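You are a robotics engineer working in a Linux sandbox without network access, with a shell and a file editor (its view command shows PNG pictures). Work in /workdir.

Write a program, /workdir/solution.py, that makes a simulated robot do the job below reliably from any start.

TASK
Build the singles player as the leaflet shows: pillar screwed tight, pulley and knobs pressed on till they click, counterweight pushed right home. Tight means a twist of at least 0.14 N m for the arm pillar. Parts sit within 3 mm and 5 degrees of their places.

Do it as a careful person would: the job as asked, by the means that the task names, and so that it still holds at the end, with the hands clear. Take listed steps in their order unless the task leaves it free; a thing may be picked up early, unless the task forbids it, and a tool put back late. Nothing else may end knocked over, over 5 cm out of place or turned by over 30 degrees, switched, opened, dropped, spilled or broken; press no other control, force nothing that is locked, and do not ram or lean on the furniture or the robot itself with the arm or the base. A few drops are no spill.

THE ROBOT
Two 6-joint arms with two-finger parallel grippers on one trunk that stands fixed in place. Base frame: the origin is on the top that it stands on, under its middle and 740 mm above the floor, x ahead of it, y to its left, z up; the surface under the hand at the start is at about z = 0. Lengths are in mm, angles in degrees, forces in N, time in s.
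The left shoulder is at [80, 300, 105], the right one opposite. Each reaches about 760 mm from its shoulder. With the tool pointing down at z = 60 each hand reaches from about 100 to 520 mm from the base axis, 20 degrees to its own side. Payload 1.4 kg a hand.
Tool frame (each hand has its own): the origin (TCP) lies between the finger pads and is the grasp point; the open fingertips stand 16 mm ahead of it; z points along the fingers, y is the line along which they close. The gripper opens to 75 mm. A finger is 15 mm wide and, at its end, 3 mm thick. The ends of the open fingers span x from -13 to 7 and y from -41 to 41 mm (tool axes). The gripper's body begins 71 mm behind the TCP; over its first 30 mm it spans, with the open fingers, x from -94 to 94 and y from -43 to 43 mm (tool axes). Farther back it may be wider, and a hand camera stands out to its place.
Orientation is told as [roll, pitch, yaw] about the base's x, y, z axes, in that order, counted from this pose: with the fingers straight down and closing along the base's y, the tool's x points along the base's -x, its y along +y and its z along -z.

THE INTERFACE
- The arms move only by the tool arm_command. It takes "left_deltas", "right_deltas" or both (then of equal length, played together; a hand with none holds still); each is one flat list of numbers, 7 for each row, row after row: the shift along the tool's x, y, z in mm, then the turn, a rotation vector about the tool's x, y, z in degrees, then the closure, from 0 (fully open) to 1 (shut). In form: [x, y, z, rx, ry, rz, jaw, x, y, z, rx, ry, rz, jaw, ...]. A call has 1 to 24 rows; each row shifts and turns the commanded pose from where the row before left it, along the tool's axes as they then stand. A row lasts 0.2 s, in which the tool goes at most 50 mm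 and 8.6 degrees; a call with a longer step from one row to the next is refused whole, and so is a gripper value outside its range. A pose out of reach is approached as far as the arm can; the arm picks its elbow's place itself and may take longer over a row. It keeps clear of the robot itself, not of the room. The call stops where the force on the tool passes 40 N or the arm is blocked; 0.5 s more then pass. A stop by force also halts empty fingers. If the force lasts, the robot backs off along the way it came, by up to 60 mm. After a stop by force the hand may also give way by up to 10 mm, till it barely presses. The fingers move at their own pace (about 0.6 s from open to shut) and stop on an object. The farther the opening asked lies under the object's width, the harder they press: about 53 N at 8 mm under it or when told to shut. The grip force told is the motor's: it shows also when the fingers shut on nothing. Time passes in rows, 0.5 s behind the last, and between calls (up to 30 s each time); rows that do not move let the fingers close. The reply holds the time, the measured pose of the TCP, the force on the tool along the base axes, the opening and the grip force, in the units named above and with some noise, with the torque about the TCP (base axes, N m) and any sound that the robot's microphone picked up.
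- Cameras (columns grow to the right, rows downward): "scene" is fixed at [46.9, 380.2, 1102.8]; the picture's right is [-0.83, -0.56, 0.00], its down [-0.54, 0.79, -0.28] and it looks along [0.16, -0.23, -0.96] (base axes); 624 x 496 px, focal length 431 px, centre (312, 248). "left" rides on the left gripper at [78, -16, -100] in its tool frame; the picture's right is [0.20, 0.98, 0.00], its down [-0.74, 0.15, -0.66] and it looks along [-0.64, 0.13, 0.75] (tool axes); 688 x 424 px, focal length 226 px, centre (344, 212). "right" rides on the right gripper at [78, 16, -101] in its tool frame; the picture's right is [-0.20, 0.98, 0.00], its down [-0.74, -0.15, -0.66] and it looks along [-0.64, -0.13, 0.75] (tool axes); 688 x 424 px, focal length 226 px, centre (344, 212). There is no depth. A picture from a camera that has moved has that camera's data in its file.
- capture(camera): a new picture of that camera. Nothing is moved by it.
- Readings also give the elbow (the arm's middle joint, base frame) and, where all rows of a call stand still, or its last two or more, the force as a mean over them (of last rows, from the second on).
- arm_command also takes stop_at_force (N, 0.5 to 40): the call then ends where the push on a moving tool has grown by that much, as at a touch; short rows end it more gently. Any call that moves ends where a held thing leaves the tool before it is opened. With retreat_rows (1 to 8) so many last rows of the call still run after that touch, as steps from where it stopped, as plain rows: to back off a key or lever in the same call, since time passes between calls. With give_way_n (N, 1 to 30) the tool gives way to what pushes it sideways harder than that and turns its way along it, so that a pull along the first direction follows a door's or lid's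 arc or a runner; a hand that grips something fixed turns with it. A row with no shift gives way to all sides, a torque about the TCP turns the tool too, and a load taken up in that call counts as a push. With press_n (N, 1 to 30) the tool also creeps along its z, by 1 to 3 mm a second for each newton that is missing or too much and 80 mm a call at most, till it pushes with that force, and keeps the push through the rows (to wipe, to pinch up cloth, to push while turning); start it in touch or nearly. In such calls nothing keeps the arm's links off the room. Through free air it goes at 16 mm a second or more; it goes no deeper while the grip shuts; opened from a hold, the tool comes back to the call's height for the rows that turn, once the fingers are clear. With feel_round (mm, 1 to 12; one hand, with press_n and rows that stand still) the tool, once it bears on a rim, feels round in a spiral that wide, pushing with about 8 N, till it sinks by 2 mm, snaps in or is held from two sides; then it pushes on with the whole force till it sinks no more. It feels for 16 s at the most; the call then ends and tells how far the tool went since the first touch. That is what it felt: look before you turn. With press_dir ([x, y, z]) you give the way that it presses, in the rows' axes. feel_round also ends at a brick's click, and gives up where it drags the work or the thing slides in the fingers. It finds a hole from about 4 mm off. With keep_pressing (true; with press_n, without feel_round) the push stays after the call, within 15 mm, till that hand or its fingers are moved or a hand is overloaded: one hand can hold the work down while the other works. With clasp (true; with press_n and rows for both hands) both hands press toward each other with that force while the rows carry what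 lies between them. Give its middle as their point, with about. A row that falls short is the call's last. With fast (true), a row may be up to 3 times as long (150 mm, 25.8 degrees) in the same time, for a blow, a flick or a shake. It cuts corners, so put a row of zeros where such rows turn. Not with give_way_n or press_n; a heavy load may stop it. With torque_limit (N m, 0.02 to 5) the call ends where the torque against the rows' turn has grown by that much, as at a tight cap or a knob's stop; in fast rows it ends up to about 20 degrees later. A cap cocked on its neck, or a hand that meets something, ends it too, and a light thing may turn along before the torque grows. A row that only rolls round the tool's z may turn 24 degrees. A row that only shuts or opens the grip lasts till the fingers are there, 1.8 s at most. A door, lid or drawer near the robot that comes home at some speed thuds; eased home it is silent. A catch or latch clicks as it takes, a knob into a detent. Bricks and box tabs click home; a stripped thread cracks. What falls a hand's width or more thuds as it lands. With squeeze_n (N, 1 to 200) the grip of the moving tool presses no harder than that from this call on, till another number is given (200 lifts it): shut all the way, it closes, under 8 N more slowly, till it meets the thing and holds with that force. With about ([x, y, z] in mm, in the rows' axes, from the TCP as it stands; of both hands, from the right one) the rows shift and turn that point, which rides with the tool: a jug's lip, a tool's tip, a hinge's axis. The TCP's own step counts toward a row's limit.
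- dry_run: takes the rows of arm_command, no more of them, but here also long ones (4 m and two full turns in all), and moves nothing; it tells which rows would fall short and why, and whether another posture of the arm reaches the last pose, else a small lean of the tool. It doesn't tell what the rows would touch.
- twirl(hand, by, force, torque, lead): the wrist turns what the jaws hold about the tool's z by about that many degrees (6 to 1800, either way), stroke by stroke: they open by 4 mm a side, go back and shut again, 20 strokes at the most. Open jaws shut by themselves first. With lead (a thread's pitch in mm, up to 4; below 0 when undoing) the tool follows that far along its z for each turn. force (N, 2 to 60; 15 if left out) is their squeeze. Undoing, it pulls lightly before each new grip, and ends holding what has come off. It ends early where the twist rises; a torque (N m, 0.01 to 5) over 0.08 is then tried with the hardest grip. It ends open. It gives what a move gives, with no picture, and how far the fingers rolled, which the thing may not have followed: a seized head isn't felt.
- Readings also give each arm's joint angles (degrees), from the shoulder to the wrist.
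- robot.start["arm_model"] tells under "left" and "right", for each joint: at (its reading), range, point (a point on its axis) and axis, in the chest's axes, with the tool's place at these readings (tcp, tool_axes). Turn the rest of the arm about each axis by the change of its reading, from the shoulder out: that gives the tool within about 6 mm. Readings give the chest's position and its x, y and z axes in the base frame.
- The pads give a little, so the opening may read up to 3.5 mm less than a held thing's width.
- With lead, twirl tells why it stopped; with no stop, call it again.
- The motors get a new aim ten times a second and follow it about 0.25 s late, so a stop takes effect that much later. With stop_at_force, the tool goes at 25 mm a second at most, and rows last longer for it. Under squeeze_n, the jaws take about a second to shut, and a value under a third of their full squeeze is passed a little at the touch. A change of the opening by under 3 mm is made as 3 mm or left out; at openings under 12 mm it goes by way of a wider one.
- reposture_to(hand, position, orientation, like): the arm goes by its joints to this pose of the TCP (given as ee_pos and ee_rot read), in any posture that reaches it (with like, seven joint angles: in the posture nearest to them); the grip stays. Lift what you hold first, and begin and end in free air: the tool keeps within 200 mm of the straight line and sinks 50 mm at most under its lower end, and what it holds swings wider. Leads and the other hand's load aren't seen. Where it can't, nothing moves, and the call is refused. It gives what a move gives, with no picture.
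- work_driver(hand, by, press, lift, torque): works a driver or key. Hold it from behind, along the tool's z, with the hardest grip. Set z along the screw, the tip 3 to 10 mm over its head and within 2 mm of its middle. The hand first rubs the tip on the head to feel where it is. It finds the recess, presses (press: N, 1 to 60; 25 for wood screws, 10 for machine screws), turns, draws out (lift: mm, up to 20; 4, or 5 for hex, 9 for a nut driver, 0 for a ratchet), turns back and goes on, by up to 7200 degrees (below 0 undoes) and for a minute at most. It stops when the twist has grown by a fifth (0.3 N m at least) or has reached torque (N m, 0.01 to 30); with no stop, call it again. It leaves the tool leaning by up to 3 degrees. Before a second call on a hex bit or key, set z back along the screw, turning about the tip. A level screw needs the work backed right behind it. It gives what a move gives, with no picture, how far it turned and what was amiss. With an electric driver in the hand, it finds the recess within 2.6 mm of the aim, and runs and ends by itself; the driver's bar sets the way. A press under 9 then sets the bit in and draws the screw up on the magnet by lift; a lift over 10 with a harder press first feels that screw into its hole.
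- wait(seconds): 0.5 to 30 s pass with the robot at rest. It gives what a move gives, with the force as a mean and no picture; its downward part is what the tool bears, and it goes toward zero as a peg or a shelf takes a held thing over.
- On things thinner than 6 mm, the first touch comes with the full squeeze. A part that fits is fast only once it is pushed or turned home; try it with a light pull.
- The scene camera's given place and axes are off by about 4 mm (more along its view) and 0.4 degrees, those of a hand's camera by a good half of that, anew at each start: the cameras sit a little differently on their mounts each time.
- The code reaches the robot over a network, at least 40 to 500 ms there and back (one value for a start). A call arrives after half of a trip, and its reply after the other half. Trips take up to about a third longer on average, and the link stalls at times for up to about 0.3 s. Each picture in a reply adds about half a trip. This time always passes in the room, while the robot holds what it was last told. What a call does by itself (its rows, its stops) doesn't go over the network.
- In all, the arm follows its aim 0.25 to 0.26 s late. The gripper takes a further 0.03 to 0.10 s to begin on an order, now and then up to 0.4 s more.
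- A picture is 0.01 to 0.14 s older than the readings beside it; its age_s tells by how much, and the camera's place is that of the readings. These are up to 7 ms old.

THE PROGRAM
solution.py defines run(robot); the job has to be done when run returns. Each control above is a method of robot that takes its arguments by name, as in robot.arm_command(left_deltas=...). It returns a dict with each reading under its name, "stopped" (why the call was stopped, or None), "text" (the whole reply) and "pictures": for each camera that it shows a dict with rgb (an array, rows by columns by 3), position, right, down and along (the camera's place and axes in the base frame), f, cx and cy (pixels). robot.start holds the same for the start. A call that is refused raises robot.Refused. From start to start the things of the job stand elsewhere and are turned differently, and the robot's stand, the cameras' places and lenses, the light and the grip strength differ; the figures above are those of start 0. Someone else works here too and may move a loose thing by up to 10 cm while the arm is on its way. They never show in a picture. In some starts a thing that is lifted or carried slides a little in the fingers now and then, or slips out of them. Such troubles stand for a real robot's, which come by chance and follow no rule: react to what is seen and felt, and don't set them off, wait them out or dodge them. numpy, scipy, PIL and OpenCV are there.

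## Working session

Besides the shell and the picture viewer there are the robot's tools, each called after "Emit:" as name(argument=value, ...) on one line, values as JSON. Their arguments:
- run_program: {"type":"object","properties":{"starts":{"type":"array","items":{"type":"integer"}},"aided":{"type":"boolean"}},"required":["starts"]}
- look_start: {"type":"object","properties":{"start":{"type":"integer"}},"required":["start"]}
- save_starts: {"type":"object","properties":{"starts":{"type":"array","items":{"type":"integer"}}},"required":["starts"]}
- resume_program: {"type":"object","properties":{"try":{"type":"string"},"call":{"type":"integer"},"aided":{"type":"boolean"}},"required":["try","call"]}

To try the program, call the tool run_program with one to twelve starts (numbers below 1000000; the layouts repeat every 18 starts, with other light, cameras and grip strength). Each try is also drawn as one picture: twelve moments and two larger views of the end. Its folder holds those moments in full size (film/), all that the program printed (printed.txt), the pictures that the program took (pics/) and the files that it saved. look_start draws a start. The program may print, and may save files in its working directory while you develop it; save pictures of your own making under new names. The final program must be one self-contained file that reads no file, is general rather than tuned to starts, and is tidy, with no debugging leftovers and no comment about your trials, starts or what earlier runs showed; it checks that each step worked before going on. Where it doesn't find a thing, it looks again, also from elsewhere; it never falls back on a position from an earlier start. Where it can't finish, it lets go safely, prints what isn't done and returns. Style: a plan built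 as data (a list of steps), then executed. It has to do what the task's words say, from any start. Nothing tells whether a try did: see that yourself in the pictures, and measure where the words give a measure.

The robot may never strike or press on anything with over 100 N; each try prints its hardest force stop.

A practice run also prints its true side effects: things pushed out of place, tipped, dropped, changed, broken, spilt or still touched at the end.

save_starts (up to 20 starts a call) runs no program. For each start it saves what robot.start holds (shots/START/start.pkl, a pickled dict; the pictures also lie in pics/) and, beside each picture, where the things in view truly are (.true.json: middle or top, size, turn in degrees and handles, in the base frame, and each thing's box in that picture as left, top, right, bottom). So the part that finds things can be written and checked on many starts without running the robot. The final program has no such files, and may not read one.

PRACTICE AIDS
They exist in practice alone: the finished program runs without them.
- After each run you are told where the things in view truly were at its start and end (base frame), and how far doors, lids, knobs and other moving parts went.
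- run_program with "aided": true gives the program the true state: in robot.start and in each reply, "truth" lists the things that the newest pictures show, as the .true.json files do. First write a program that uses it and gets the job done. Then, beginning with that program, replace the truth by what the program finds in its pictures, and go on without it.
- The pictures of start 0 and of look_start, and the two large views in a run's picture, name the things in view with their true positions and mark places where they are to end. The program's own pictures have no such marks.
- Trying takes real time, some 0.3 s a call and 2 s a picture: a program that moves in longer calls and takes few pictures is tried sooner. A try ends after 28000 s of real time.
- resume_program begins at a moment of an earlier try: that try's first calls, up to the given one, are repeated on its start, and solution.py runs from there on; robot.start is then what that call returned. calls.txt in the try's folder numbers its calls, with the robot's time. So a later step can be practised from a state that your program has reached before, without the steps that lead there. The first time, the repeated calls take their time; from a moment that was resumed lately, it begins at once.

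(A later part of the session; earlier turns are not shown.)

View /workdir/dev/s264.png

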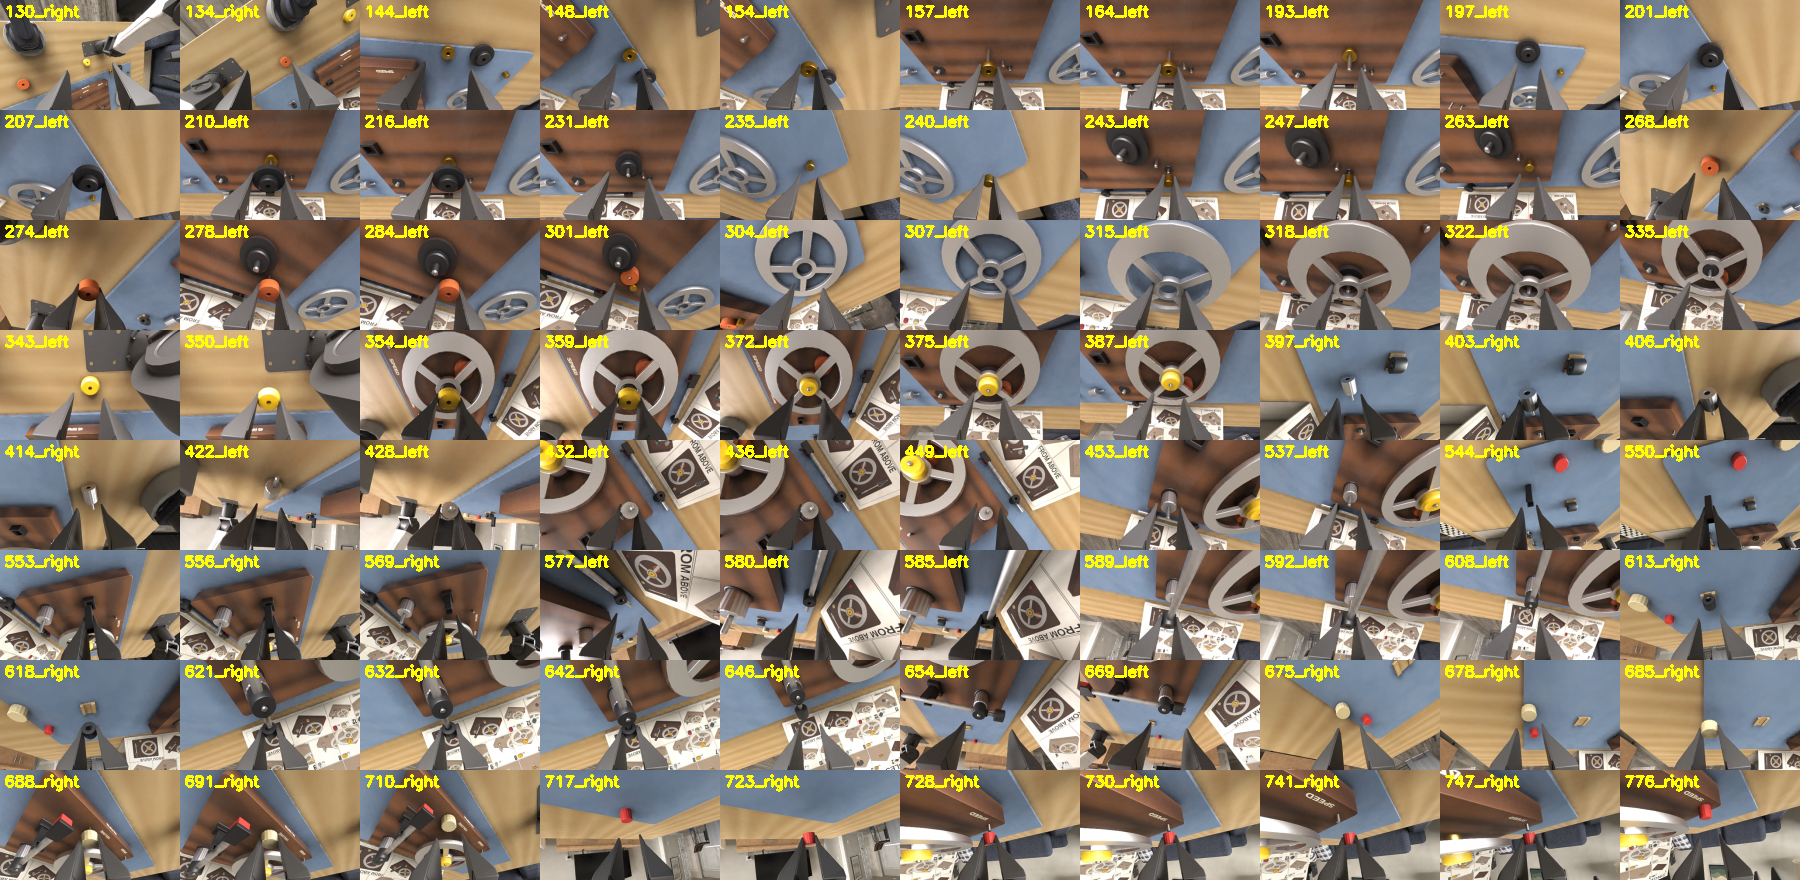

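View /workdir/dev/s265.png

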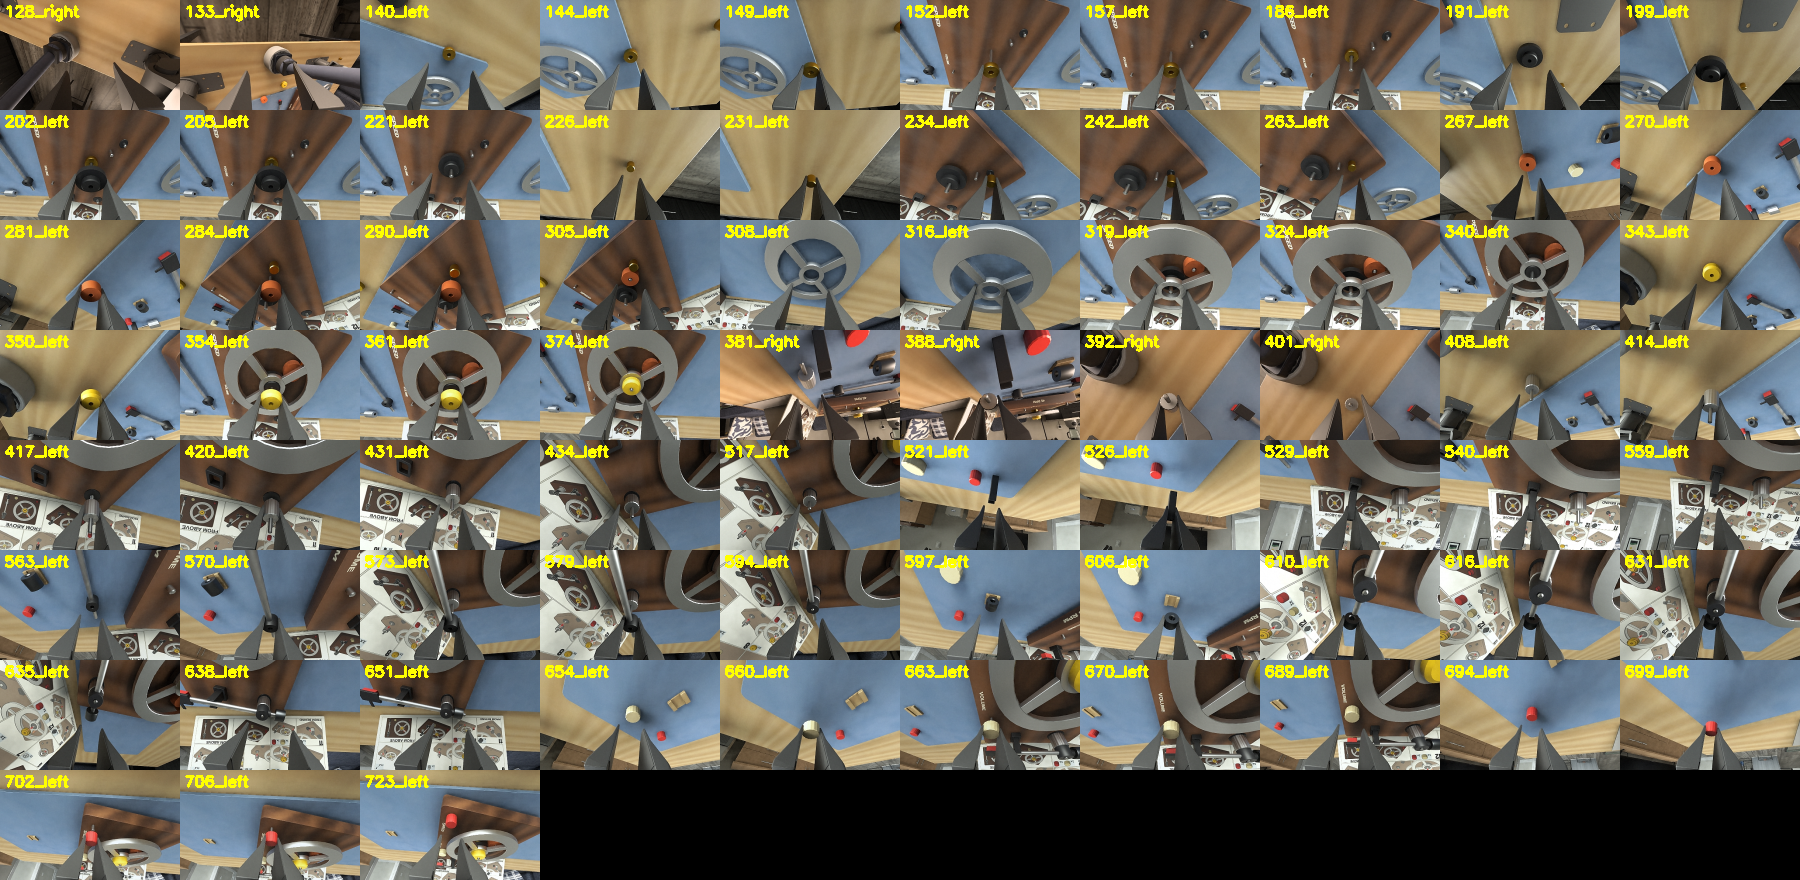

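View /workdir/dev/s267.png

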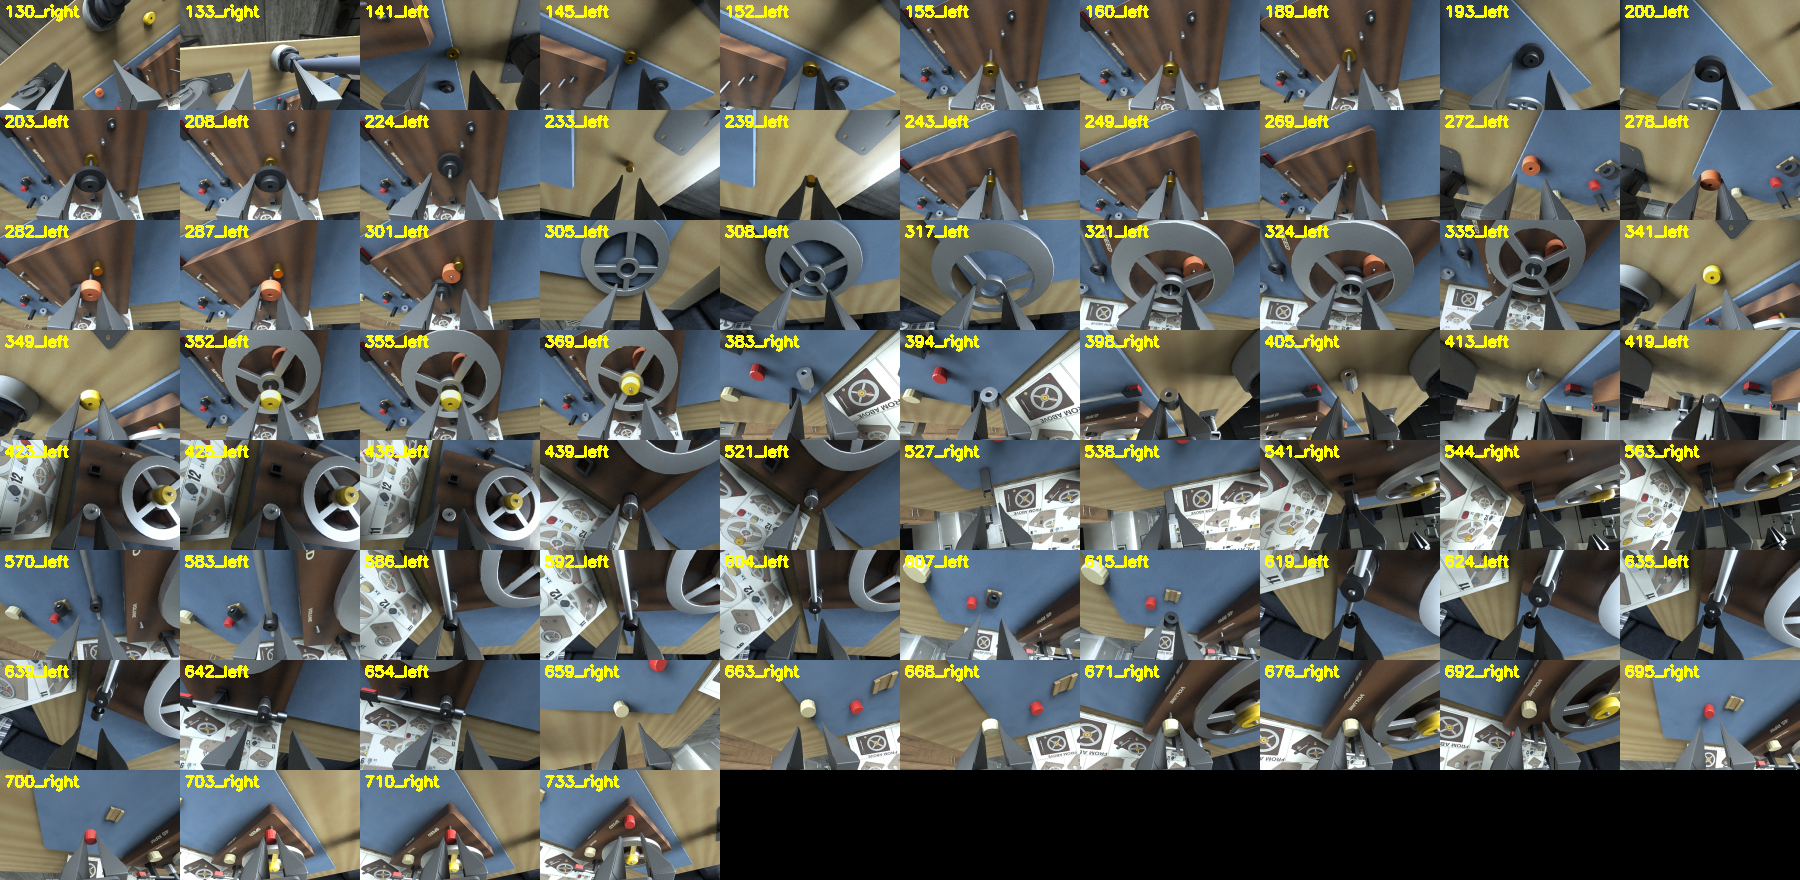

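View /workdir/dev/s269.png

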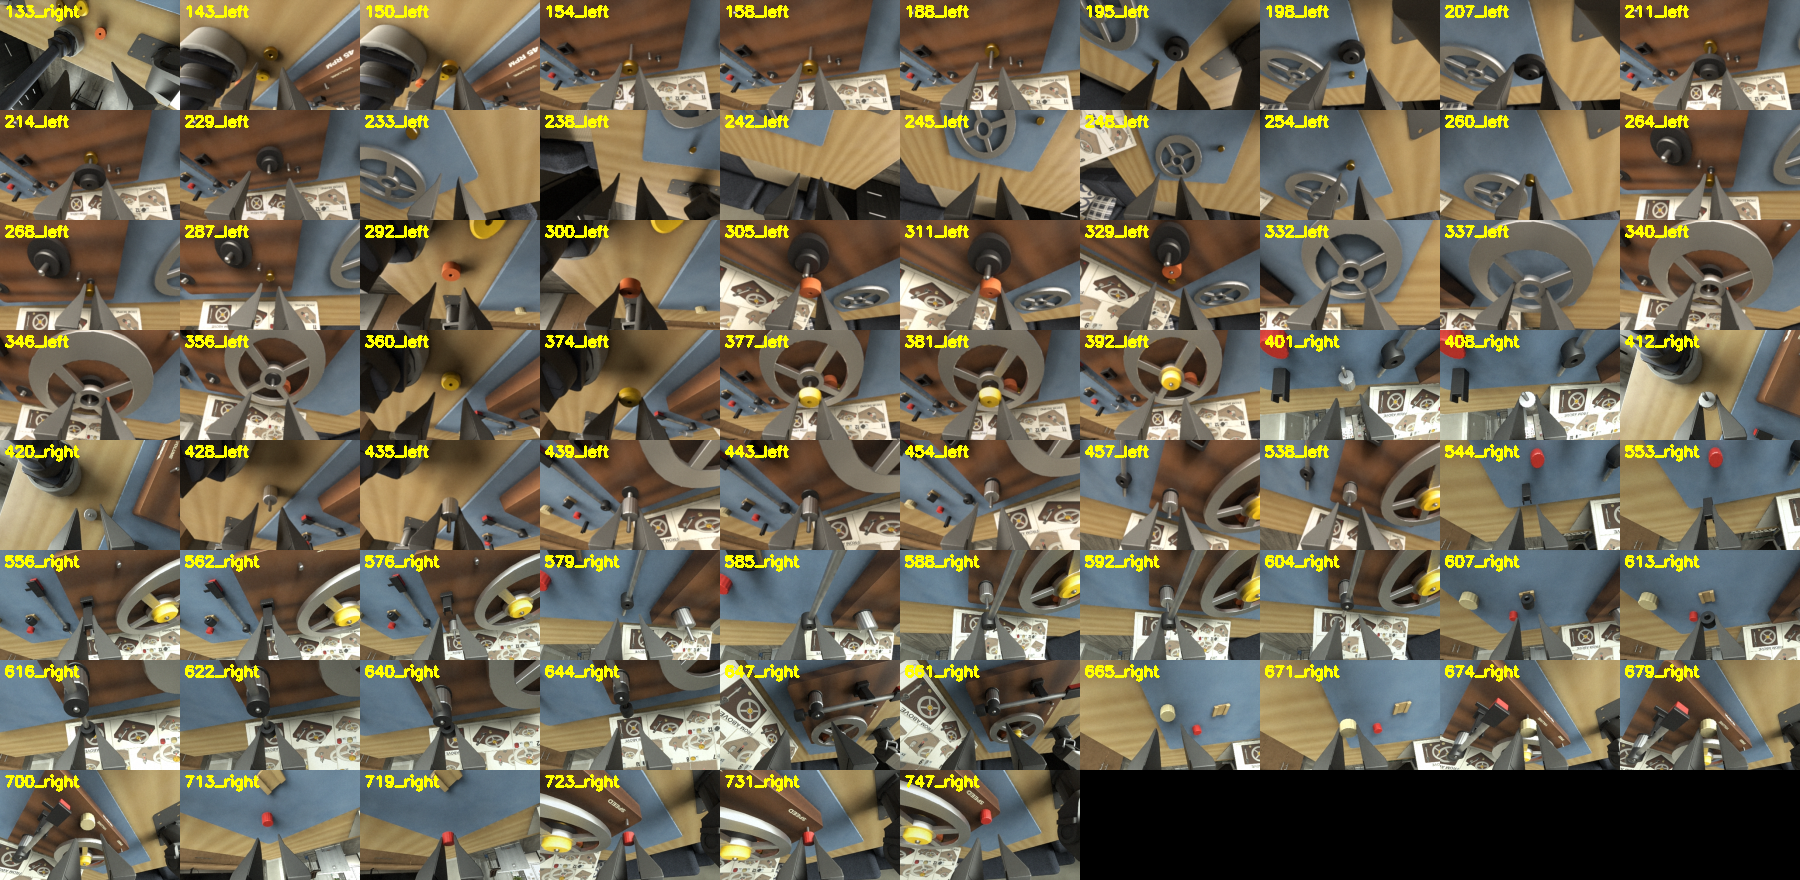

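View /workdir/dev/s270.png

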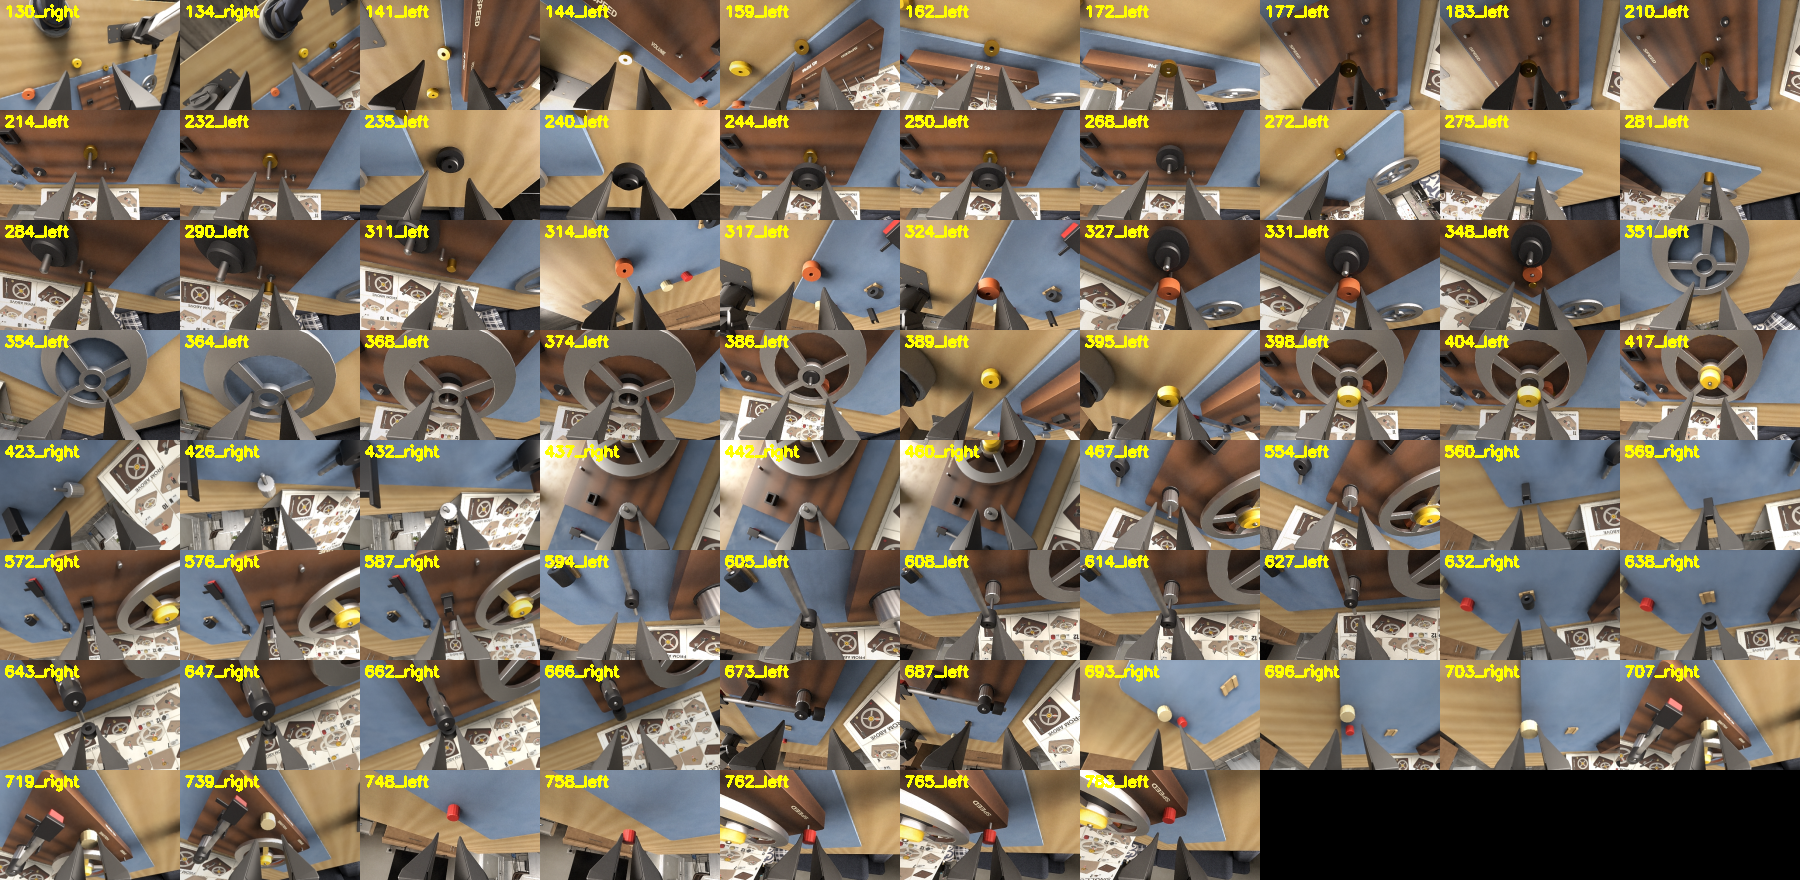

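View /workdir/dev/s271.png

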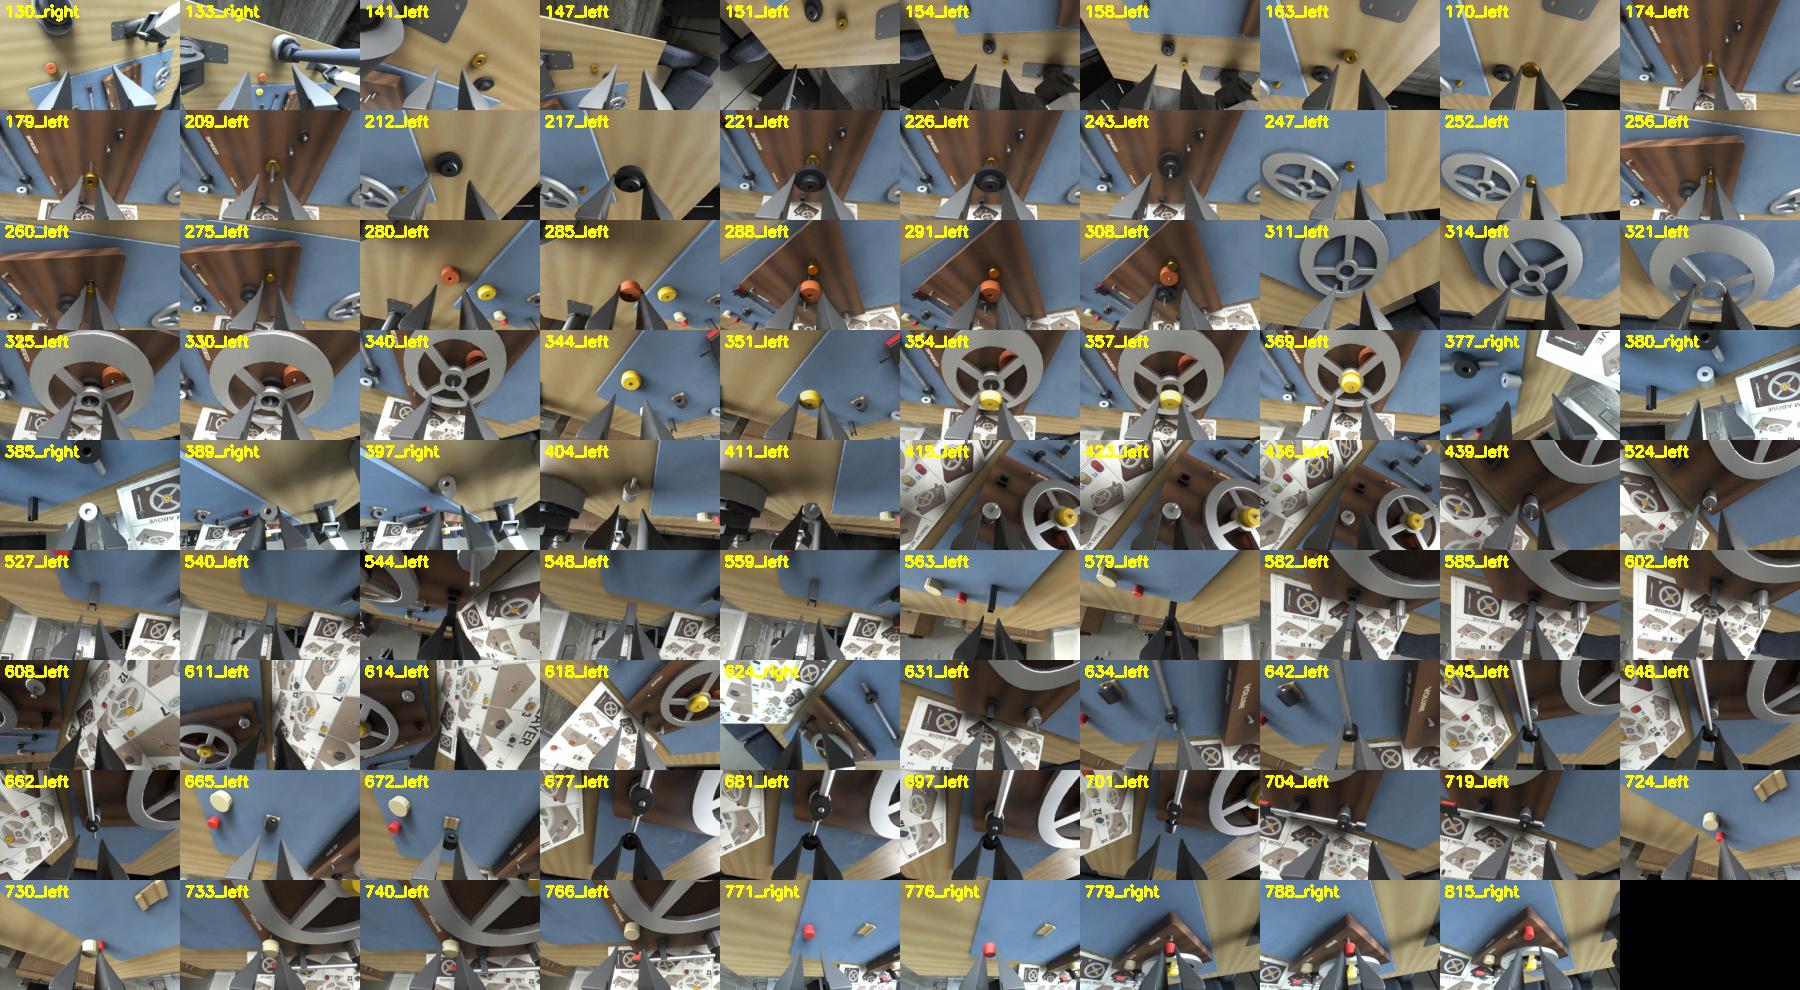

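View /workdir/dev/s272.png

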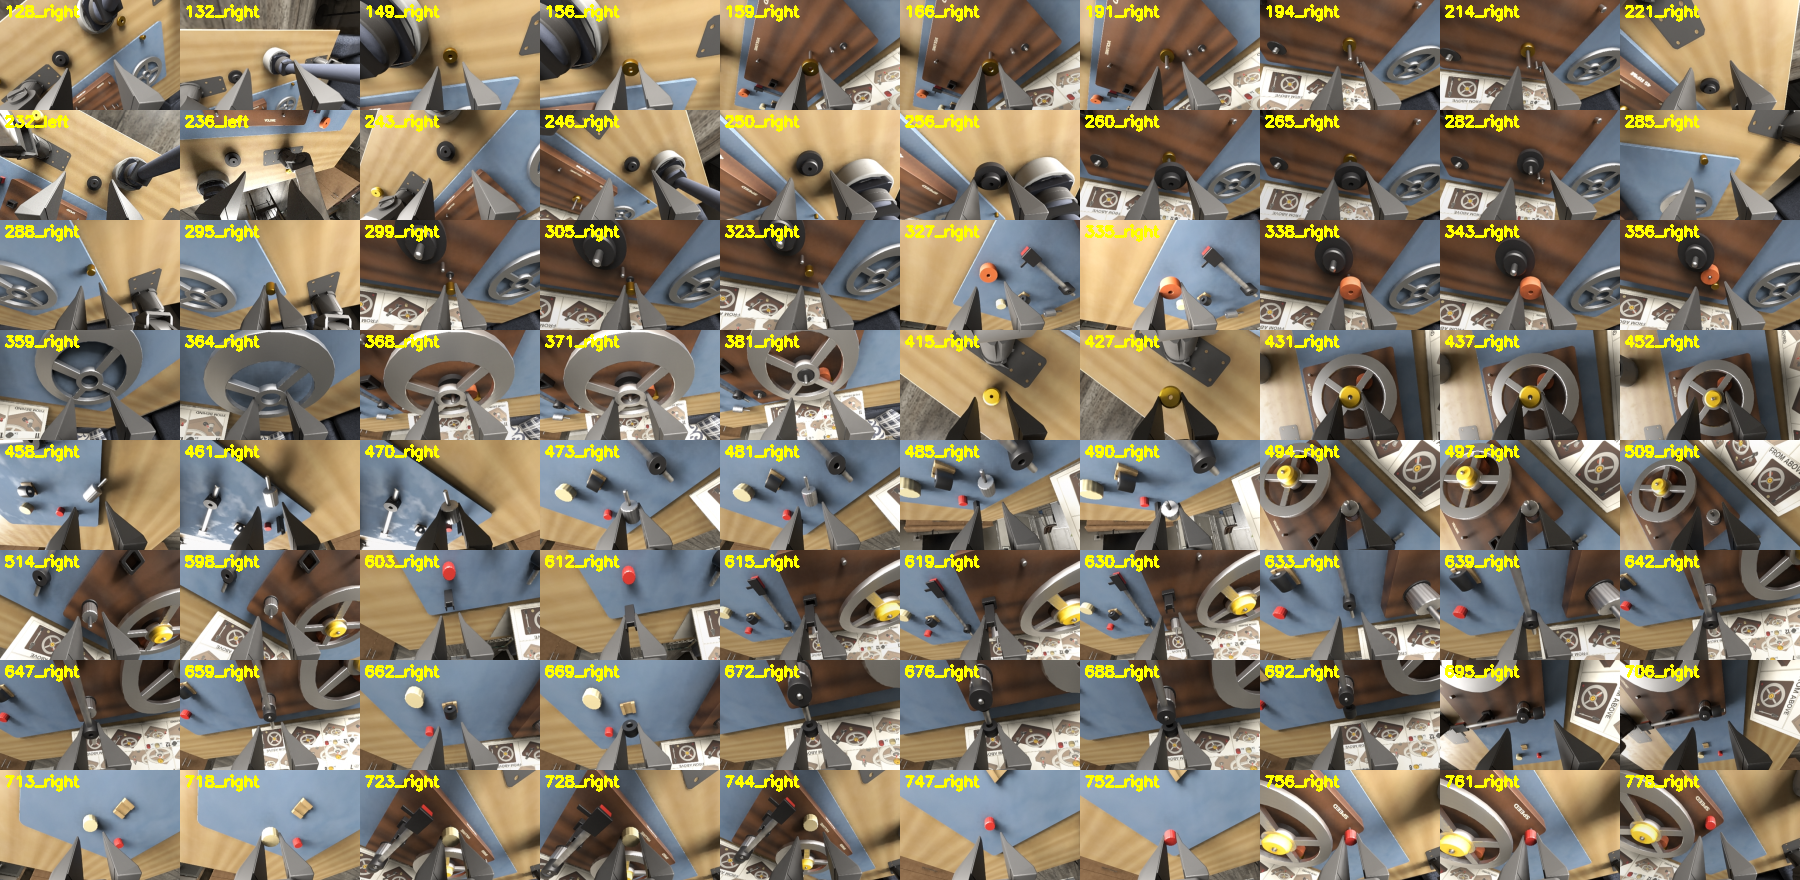

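View /workdir/dev/s274.png

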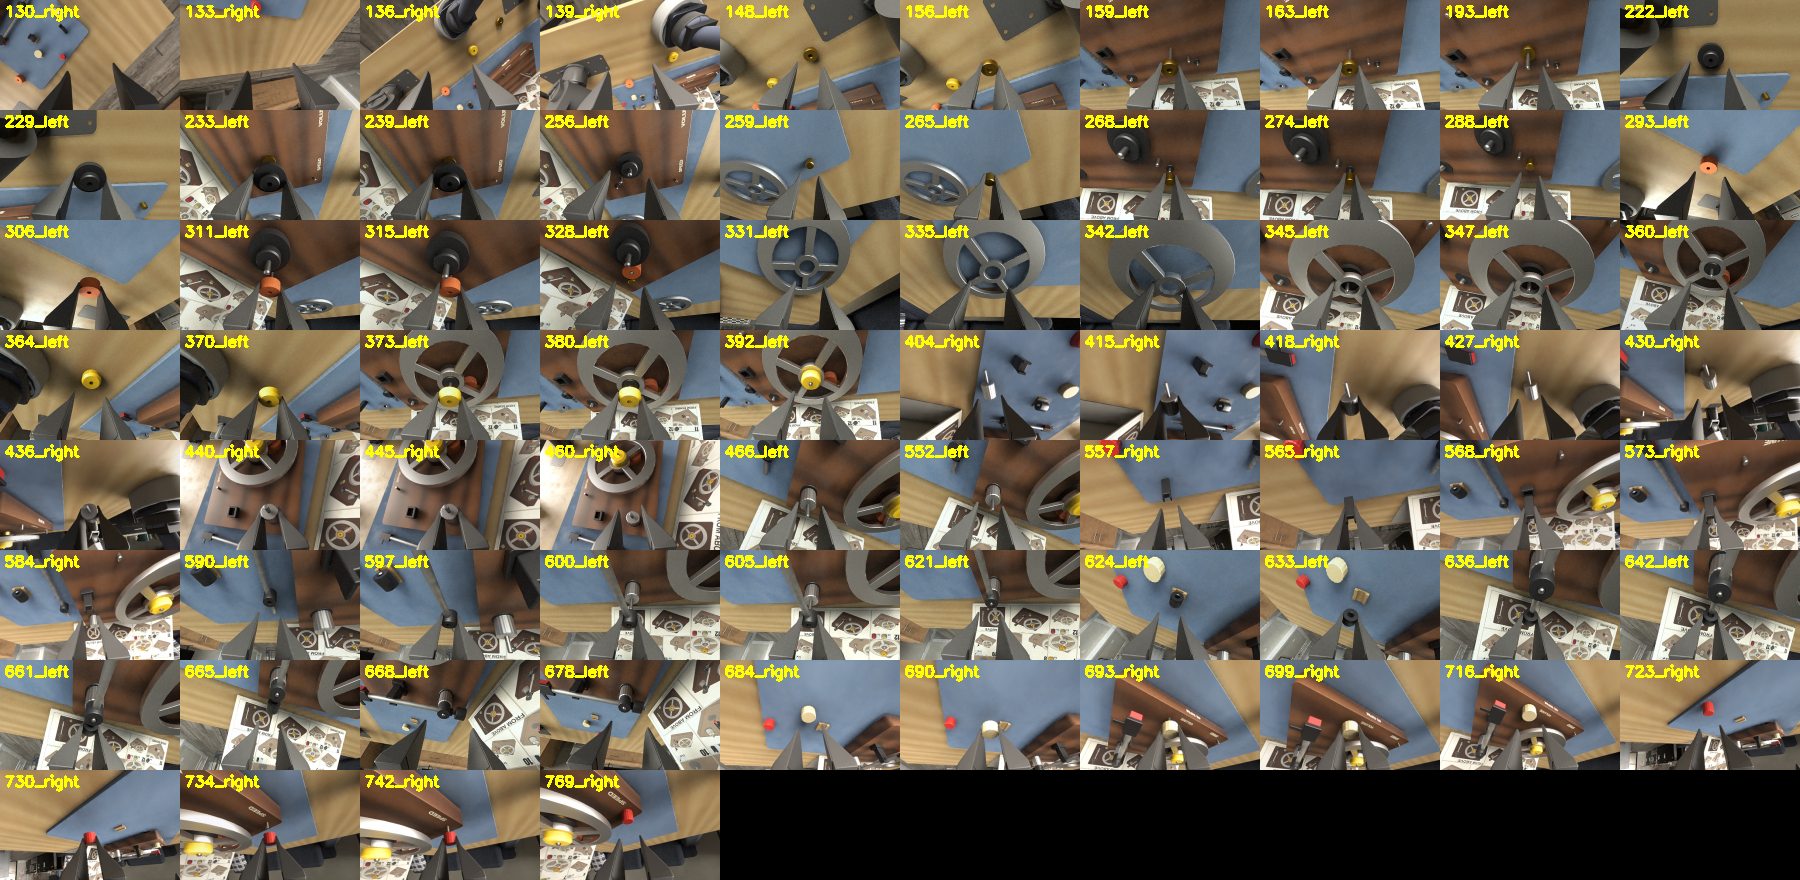

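View /workdir/dev/s275.png

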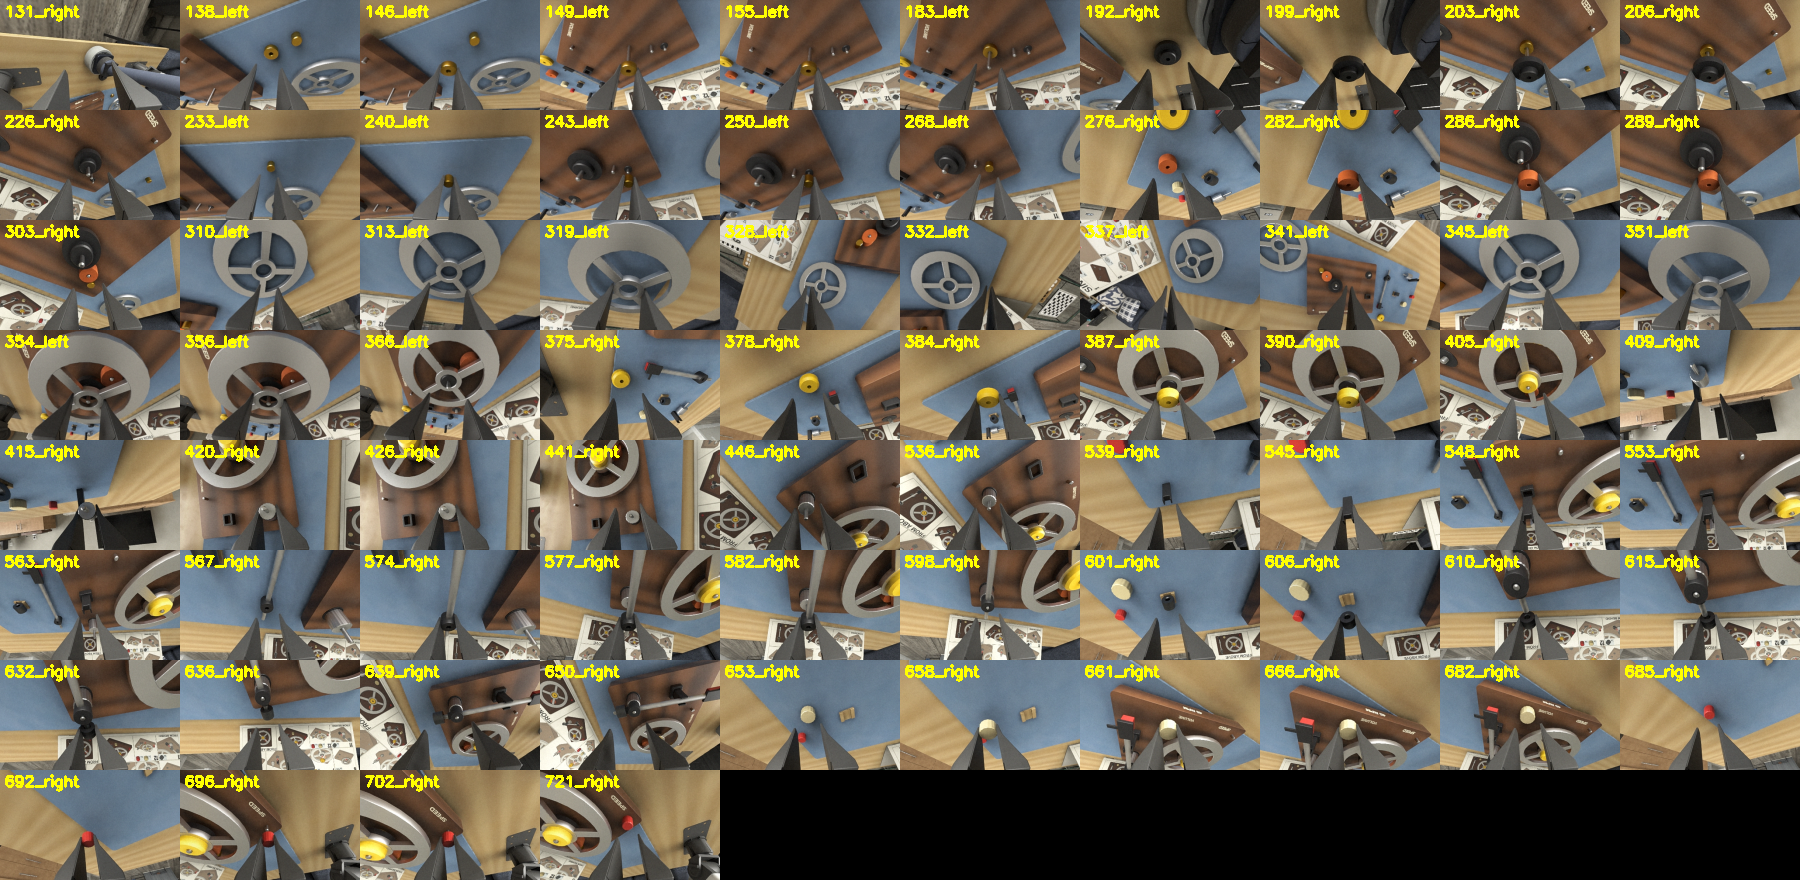

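```bash
cd /workdir; cat src/b_kit.py; sed -n 1,40p src/a_geom.py
```

```text
# ---------------------------------------------------------------- the kit and the leaflet's steps

MAT_TOP, CRADLE_BED, PLINTH_TOP = 8., 11., 46.
TABLE_END = 600.    # how far the table reaches to either side of the mat's middle
SPINDLE, IDLER_POST, MOTOR = shift(-38.1, 5.1), shift(-68.8, 36), shift(-87.2, 54.4)
STUD, SOCKET = shift(100.3, 58.3), shift(100.4, -32)
VOLUME_SHAFT, SPEED_SHAFT = shift(45, -84.1), shift(-112.2, -86.3)


def rod(radius, z0, z1, **more):
    return Lathe([(radius, z0), (radius, z1)], **more)


def ring(radius, bore, height, **more):
    return rod(radius, 0, height, bore=bore, marks=[(bore, 0), (bore, height)], **more)


def frame(x, y, z):
    return loop([(x, y, z), (-x, y, z), (-x, -y, z), (x, -y, z)])


def fork(x, y, top, gap, floor):
    """A black bar with a slot across its top."""
    outline = [(x, 0), (x, top), (gap, top), (gap, floor), (-gap, floor), (-gap, top), (-x, top), (-x, 0)]
    front, back = ([(a, side, z) for a, z in outline] for side in (y, -y))
    blocks = ((-x, x), (0, floor), [*loop(front), *loop(back), *zip(front, back)]), *(
        ((side * gap, side * x), (floor, top), []) for side in (1, -1))
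    return [Solid(list(itertools.product(xs, (-y, y), zs)), lines=lines, colour='black') for xs, zs, lines in blocks]


PLINTH = [Box((-135, -107.9, -30.4), (135, 107.9, 0), 7.5, step=3, colour='brown'),
          rod(3.5, 0, 46.5, at=SPINDLE), rod(3, 0, 18.3, at=IDLER_POST),
          rod(2.5, 0, 12.5, at=MOTOR), rod(7.6, 0, 1, at=MOTOR),
          rod(4.1, 0, 12.8, at=STUD), rod(16, 0, 1.1, at=STUD),
          rod(3, 0, 9.9, at=VOLUME_SHAFT), rod(3, 0, 10, at=SPEED_SHAFT),
          Box((-12.2, -10.25, 0), (12.2, 10.25, 11.7), 2, frame(8.4, 6.3, 11.7), at=SOCKET)]
MAT = [Box((-155, -410, -8), (155, 410, 0), 20, step=6, colour='blue')]
CRADLE = [Box((-14, -15, 0), (14, 15, 6), at=shift(y=-275))]
LEAFLET = [Solid([(x, y, z) for x, z in ((0, 0), (135, 265), (193, 0)) for y in (-210, 210)], colour='white')]
TABLE = Box((-70, -900, -40), (900, 900, 0), step=100)
MAST = [rod(49, 0, 45), rod(38, 45, 115), Solid(np.vstack([circle(24, 100, 8), circle(30, 650, 8) - (190, 0, 0)]))]
FOOT_PLATES = [Box((6, y - 114, 0), (103, y + 114, 12), step=100) for y in (300, -300)]


@dataclass(eq=False)
class Part:
    """A loose part. Its own frame has z along its bore or post, and its foot at z = 0."""
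    name: str
    solids: list            # the fingers take the first of them
    band: tuple             # the stretch of z where they may take it
    folds: int = 0          # how many ways round it fits; 0 for any
    sides: tuple = ()       # if it is not round: the turns about z from which it can be taken
    two_faced: bool = False  # the same either way up
    blind: bool = False     # little but the mouth of its bore tells its foot from its top
    spare: float = 1.7      # how far the fingertips stay above its underside
    shallowest: float = 14.  # how far short of its axis the TCP may stay; on what is round the tips must pass it
    swinging: int = 0       # how many of its last solids shift with the play that it has when it is built in

    @property
    def flip(self):
        """Turns it end for end."""
        return shift(z=2 * self.solids[0].middle[2]) @ rx(180)

    def width(self, side):
        return np.ptp(move(rz(-side), self.solids[0].corners)[:, 1])

    def lowest(self, X):
        return min(move(X @ solid.at, solid.corners)[:, 2].min() for solid in self.solids)

    def middle(self, X):
        return move(X, self.solids[0].middle)

    def yaws(self, attitude, step):
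        """The turns about the upright, so far apart, that make a difference to the part in that attitude."""
        if abs(attitude[2, 2]) < .5:
            return range(0, 180 if self.two_faced else 360, step)
        return range(0, 360 // self.folds if self.folds else 1, step)

    def attitudes(self):
        """The ways in which it may come to rest, upright first."""
        ways = [EYE, ry(90)] + [ry(180)] * (not self.two_faced) + [ry(-90), rx(90)] * bool(self.folds)
        extents = [np.ptp(dots_of(placed(self.solids, way)), axis=0) for way in ways]
        return [way for way, size in zip(ways, extents) if way is EYE or size[2] < 2 * size.min()]


ALONG_TUBE = shift(0, 0, 12) @ rx(-90)
PIVOT_TO_WEIGHT, WEIGHT_LENGTH = 27., 18.3      # the first from the pivot's front to the seated weight's
BEARING = Part('brass bearing', [Lathe([(13.45, 0), (13.9, .45), (13.9, 9.55), (13.45, 10)], [(3.9, 0), (3.9, 10)],
                                       colour='yellow')], (0, 10), two_faced=True)
HUB = Part('platter hub', [rod(26, 0, 10, marks=[(4, 0)], colour='black'),
                           Lathe([(15.1, 10), (15.1, 18.5), (13.6, 20)], [(3.7, 20)], colour='black')], (0, 10))
PULLEY = Part('motor pulley', [Lathe([(8, 0), (8, 14.85), (7.25, 16)], [(3.3, 0)], colour='yellow')], (0, 16),
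              blind=True)
IDLER = Part('idler wheel', [rod(17, 0, 17.2, marks=[(3.8, 0), (3.8, 17.2)], colour='orange')], (0, 17),
             two_faced=True)
PLATTER = Part('spoked platter', [ring(24.9, 15.7, 10, colour='grey'), ring(86, 64.6, 10, colour='grey'),
                                  *(Box((24, -7.5, 1), (64.6, 7.5, 9), step=2.5, at=rz(a), colour='grey')
                                    for a in (45, 135, 225, 315))],
               (0, 10), folds=4, sides=(0, 90, 180, 270), two_faced=True, swinging=4)
ADAPTER = Part('singles adapter', [Lathe([(18.5, 0), (18.5, 9.9), (15.1, 14.4)], [(3.7, 14.4), (3.7, 0)],
                                         colour='yellow')], (0, 10))
PILLAR = Part('arm pillar', [Lathe([(13.2, 0), (13.2, 29), (12.2, 30)], [(4.5, 0)], colour='grey'),
                             Lathe([(3, 30), (3, 52.7), (1.8, 54)], colour='grey')], (6, 30))
REST = Part('arm rest', fork(7.8, 5.7, 48, 5.6, 39.2), (18, 39), folds=2, sides=(0, 90, 180, 270), shallowest=17)
TONE_ARM = Part('tone arm', [rod(11.9, 0, 22, marks=[(4, 22)], colour='black'),
                             rod(4.55, -124.8, -8, at=ALONG_TUBE, colour='grey'),
                             rod(7, 10, 15.6, at=ALONG_TUBE, colour='black'),
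                             rod(4.3, 15.6, 41.1, at=ALONG_TUBE, colour='grey'),
                             Box((-8.9, -156.3, 13), (8.9, -124.8, 16.6), colour='black'),
                             Box((-6.4, -154.2, 0), (6.4, -133.5, 13), colour='red'),
                             Box((8.9, -146.4, 14.6), (21.1, -141.7, 15.8), colour='black')],
                (0, 22), folds=1, sides=(90, 270, 65, 115, 245, 295), swinging=6)
WEIGHT = Part('counterweight', [rod(11.6, 0, WEIGHT_LENGTH, marks=[(5.3, 0), (5.3, WEIGHT_LENGTH)], colour='black')],
              (0, 18), two_faced=True, spare=6.7, swinging=1)
VOLUME_KNOB = Part('volume knob', [Lathe([(14.25, 0), (14.25, 16.8), (13.05, 18)], [(4, 0)], colour='cream')],
                   (2.5, 18), blind=True)
SPEED_KNOB = Part('speed knob', [Lathe([(10.25, 0), (10.25, 16.8), (9, 18)], [(4, 0)], colour='red')],
                  (2.5, 18), blind=True)


@dataclass(eq=False)
class Step:
    part: Part
    how: str            # 'slip' on, 'press' on, 'click' on, 'screw' on, or 'squeeze' on from behind
    seat: np.ndarray    # where it ends, in the plinth's frame
    travel: float       # how far it slides along its own z from the first touch to its seat
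    stiff: float = 0.   # the last stretch of that way, which takes more than a light push

    @property
    def force(self):
        """The most that it may take to push the part to its seat."""
        return 30 if self.how in ('press', 'click') else 12


PLAN = [
    Step(BEARING, 'press', SPINDLE, 46.5, 39),
    Step(HUB, 'slip', SPINDLE @ shift(z=10), 36.5),
    Step(PULLEY, 'click', MOTOR @ shift(z=2), 10.5, 3.5),
    Step(IDLER, 'slip', IDLER_POST, 18.3),
    Step(PLATTER, 'slip', SPINDLE @ shift(z=20), 10),
    Step(ADAPTER, 'slip', SPINDLE @ shift(z=30), 16.5),
    Step(PILLAR, 'screw', STUD @ shift(z=2), 10.8, 4.2),
    Step(REST, 'slip', SOCKET, 11.7),
    Step(TONE_ARM, 'slip', STUD @ shift(z=32), 24),
    Step(WEIGHT, 'squeeze', STUD @ shift(z=32) @ ALONG_TUBE @ shift(z=15.6), 25.7, 19),
    Step(VOLUME_KNOB, 'click', VOLUME_SHAFT @ shift(z=1), 9, 2.5),
    Step(SPEED_KNOB, 'click', SPEED_SHAFT @ shift(z=1), 9, 2.5),
]
PARTS = [step.part for step in PLAN]
"""Builds the singles player from its kit, with two soft arms that work by sight and feel.

The arms first calibrate themselves on the plinth and the mat and find the parts by fitting
models to their pictures. Then they work through PLAN, one part after the other.
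Lengths are in mm and angles in degrees; a pose is a 4 x 4 matrix.
"""
import copy
import itertools
import re
from collections import namedtuple
from contextlib import suppress
from dataclasses import dataclass, replace
from functools import cache
from operator import attrgetter

import cv2
import numpy as np
from scipy.optimize import least_squares, linprog
from scipy.spatial import ConvexHull
from scipy.spatial.transform import Rotation


class Trouble(Exception):
    """A move did not work out as it was meant to."""


class Adrift(Trouble):
    """The plinth has been moved."""


class Astray(Trouble):
    """A part is not where, or not as, it was thought to be."""


# ---------------------------------------------------------------- poses and solids

EYE = np.eye(4)
UP = np.array([0., 0., 1.])
```

```bash
cd /workdir; python3 - <<'E'
import cv2, numpy as np
t=[cv2.putText(cv2.imread(f'runs/042_start275/pics/{n}_left.png'),n,(8,24),0,.7,(0,255,255),2) for n in ('313','319','328','341')]
cv2.imwrite('dev/p275.png',np.vstack([np.hstack(t[:2]),np.hstack(t[2:])]))
E
sed -n 275,296p runs/042_start275/calls.txt | tr '\n' ';'; cmp solution.py dev/sol.py && cp solution.py dev/clean_042.py
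```

```text
275 494.9 s capture;276 496.8 s arm_command;277 498.4 s arm_command;278 499.9 s arm_command;279 501.6 s arm_command;280 503.4 s arm_command;281 503.6 s capture;282 505.1 s dry_run;283 508.4 s arm_command;284 509.5 s arm_command;285 511.3 s arm_command;286 513.7 s dry_run;287 519.3 s arm_command;288 520.9 s arm_command;289 521.1 s capture;290 521.7 s dry_run;291 527.2 s arm_command;292 531.0 s arm_command;293 531.2 s capture;294 531.7 s dry_run;295 537.3 s arm_command;296 539.6 s arm_command;
```

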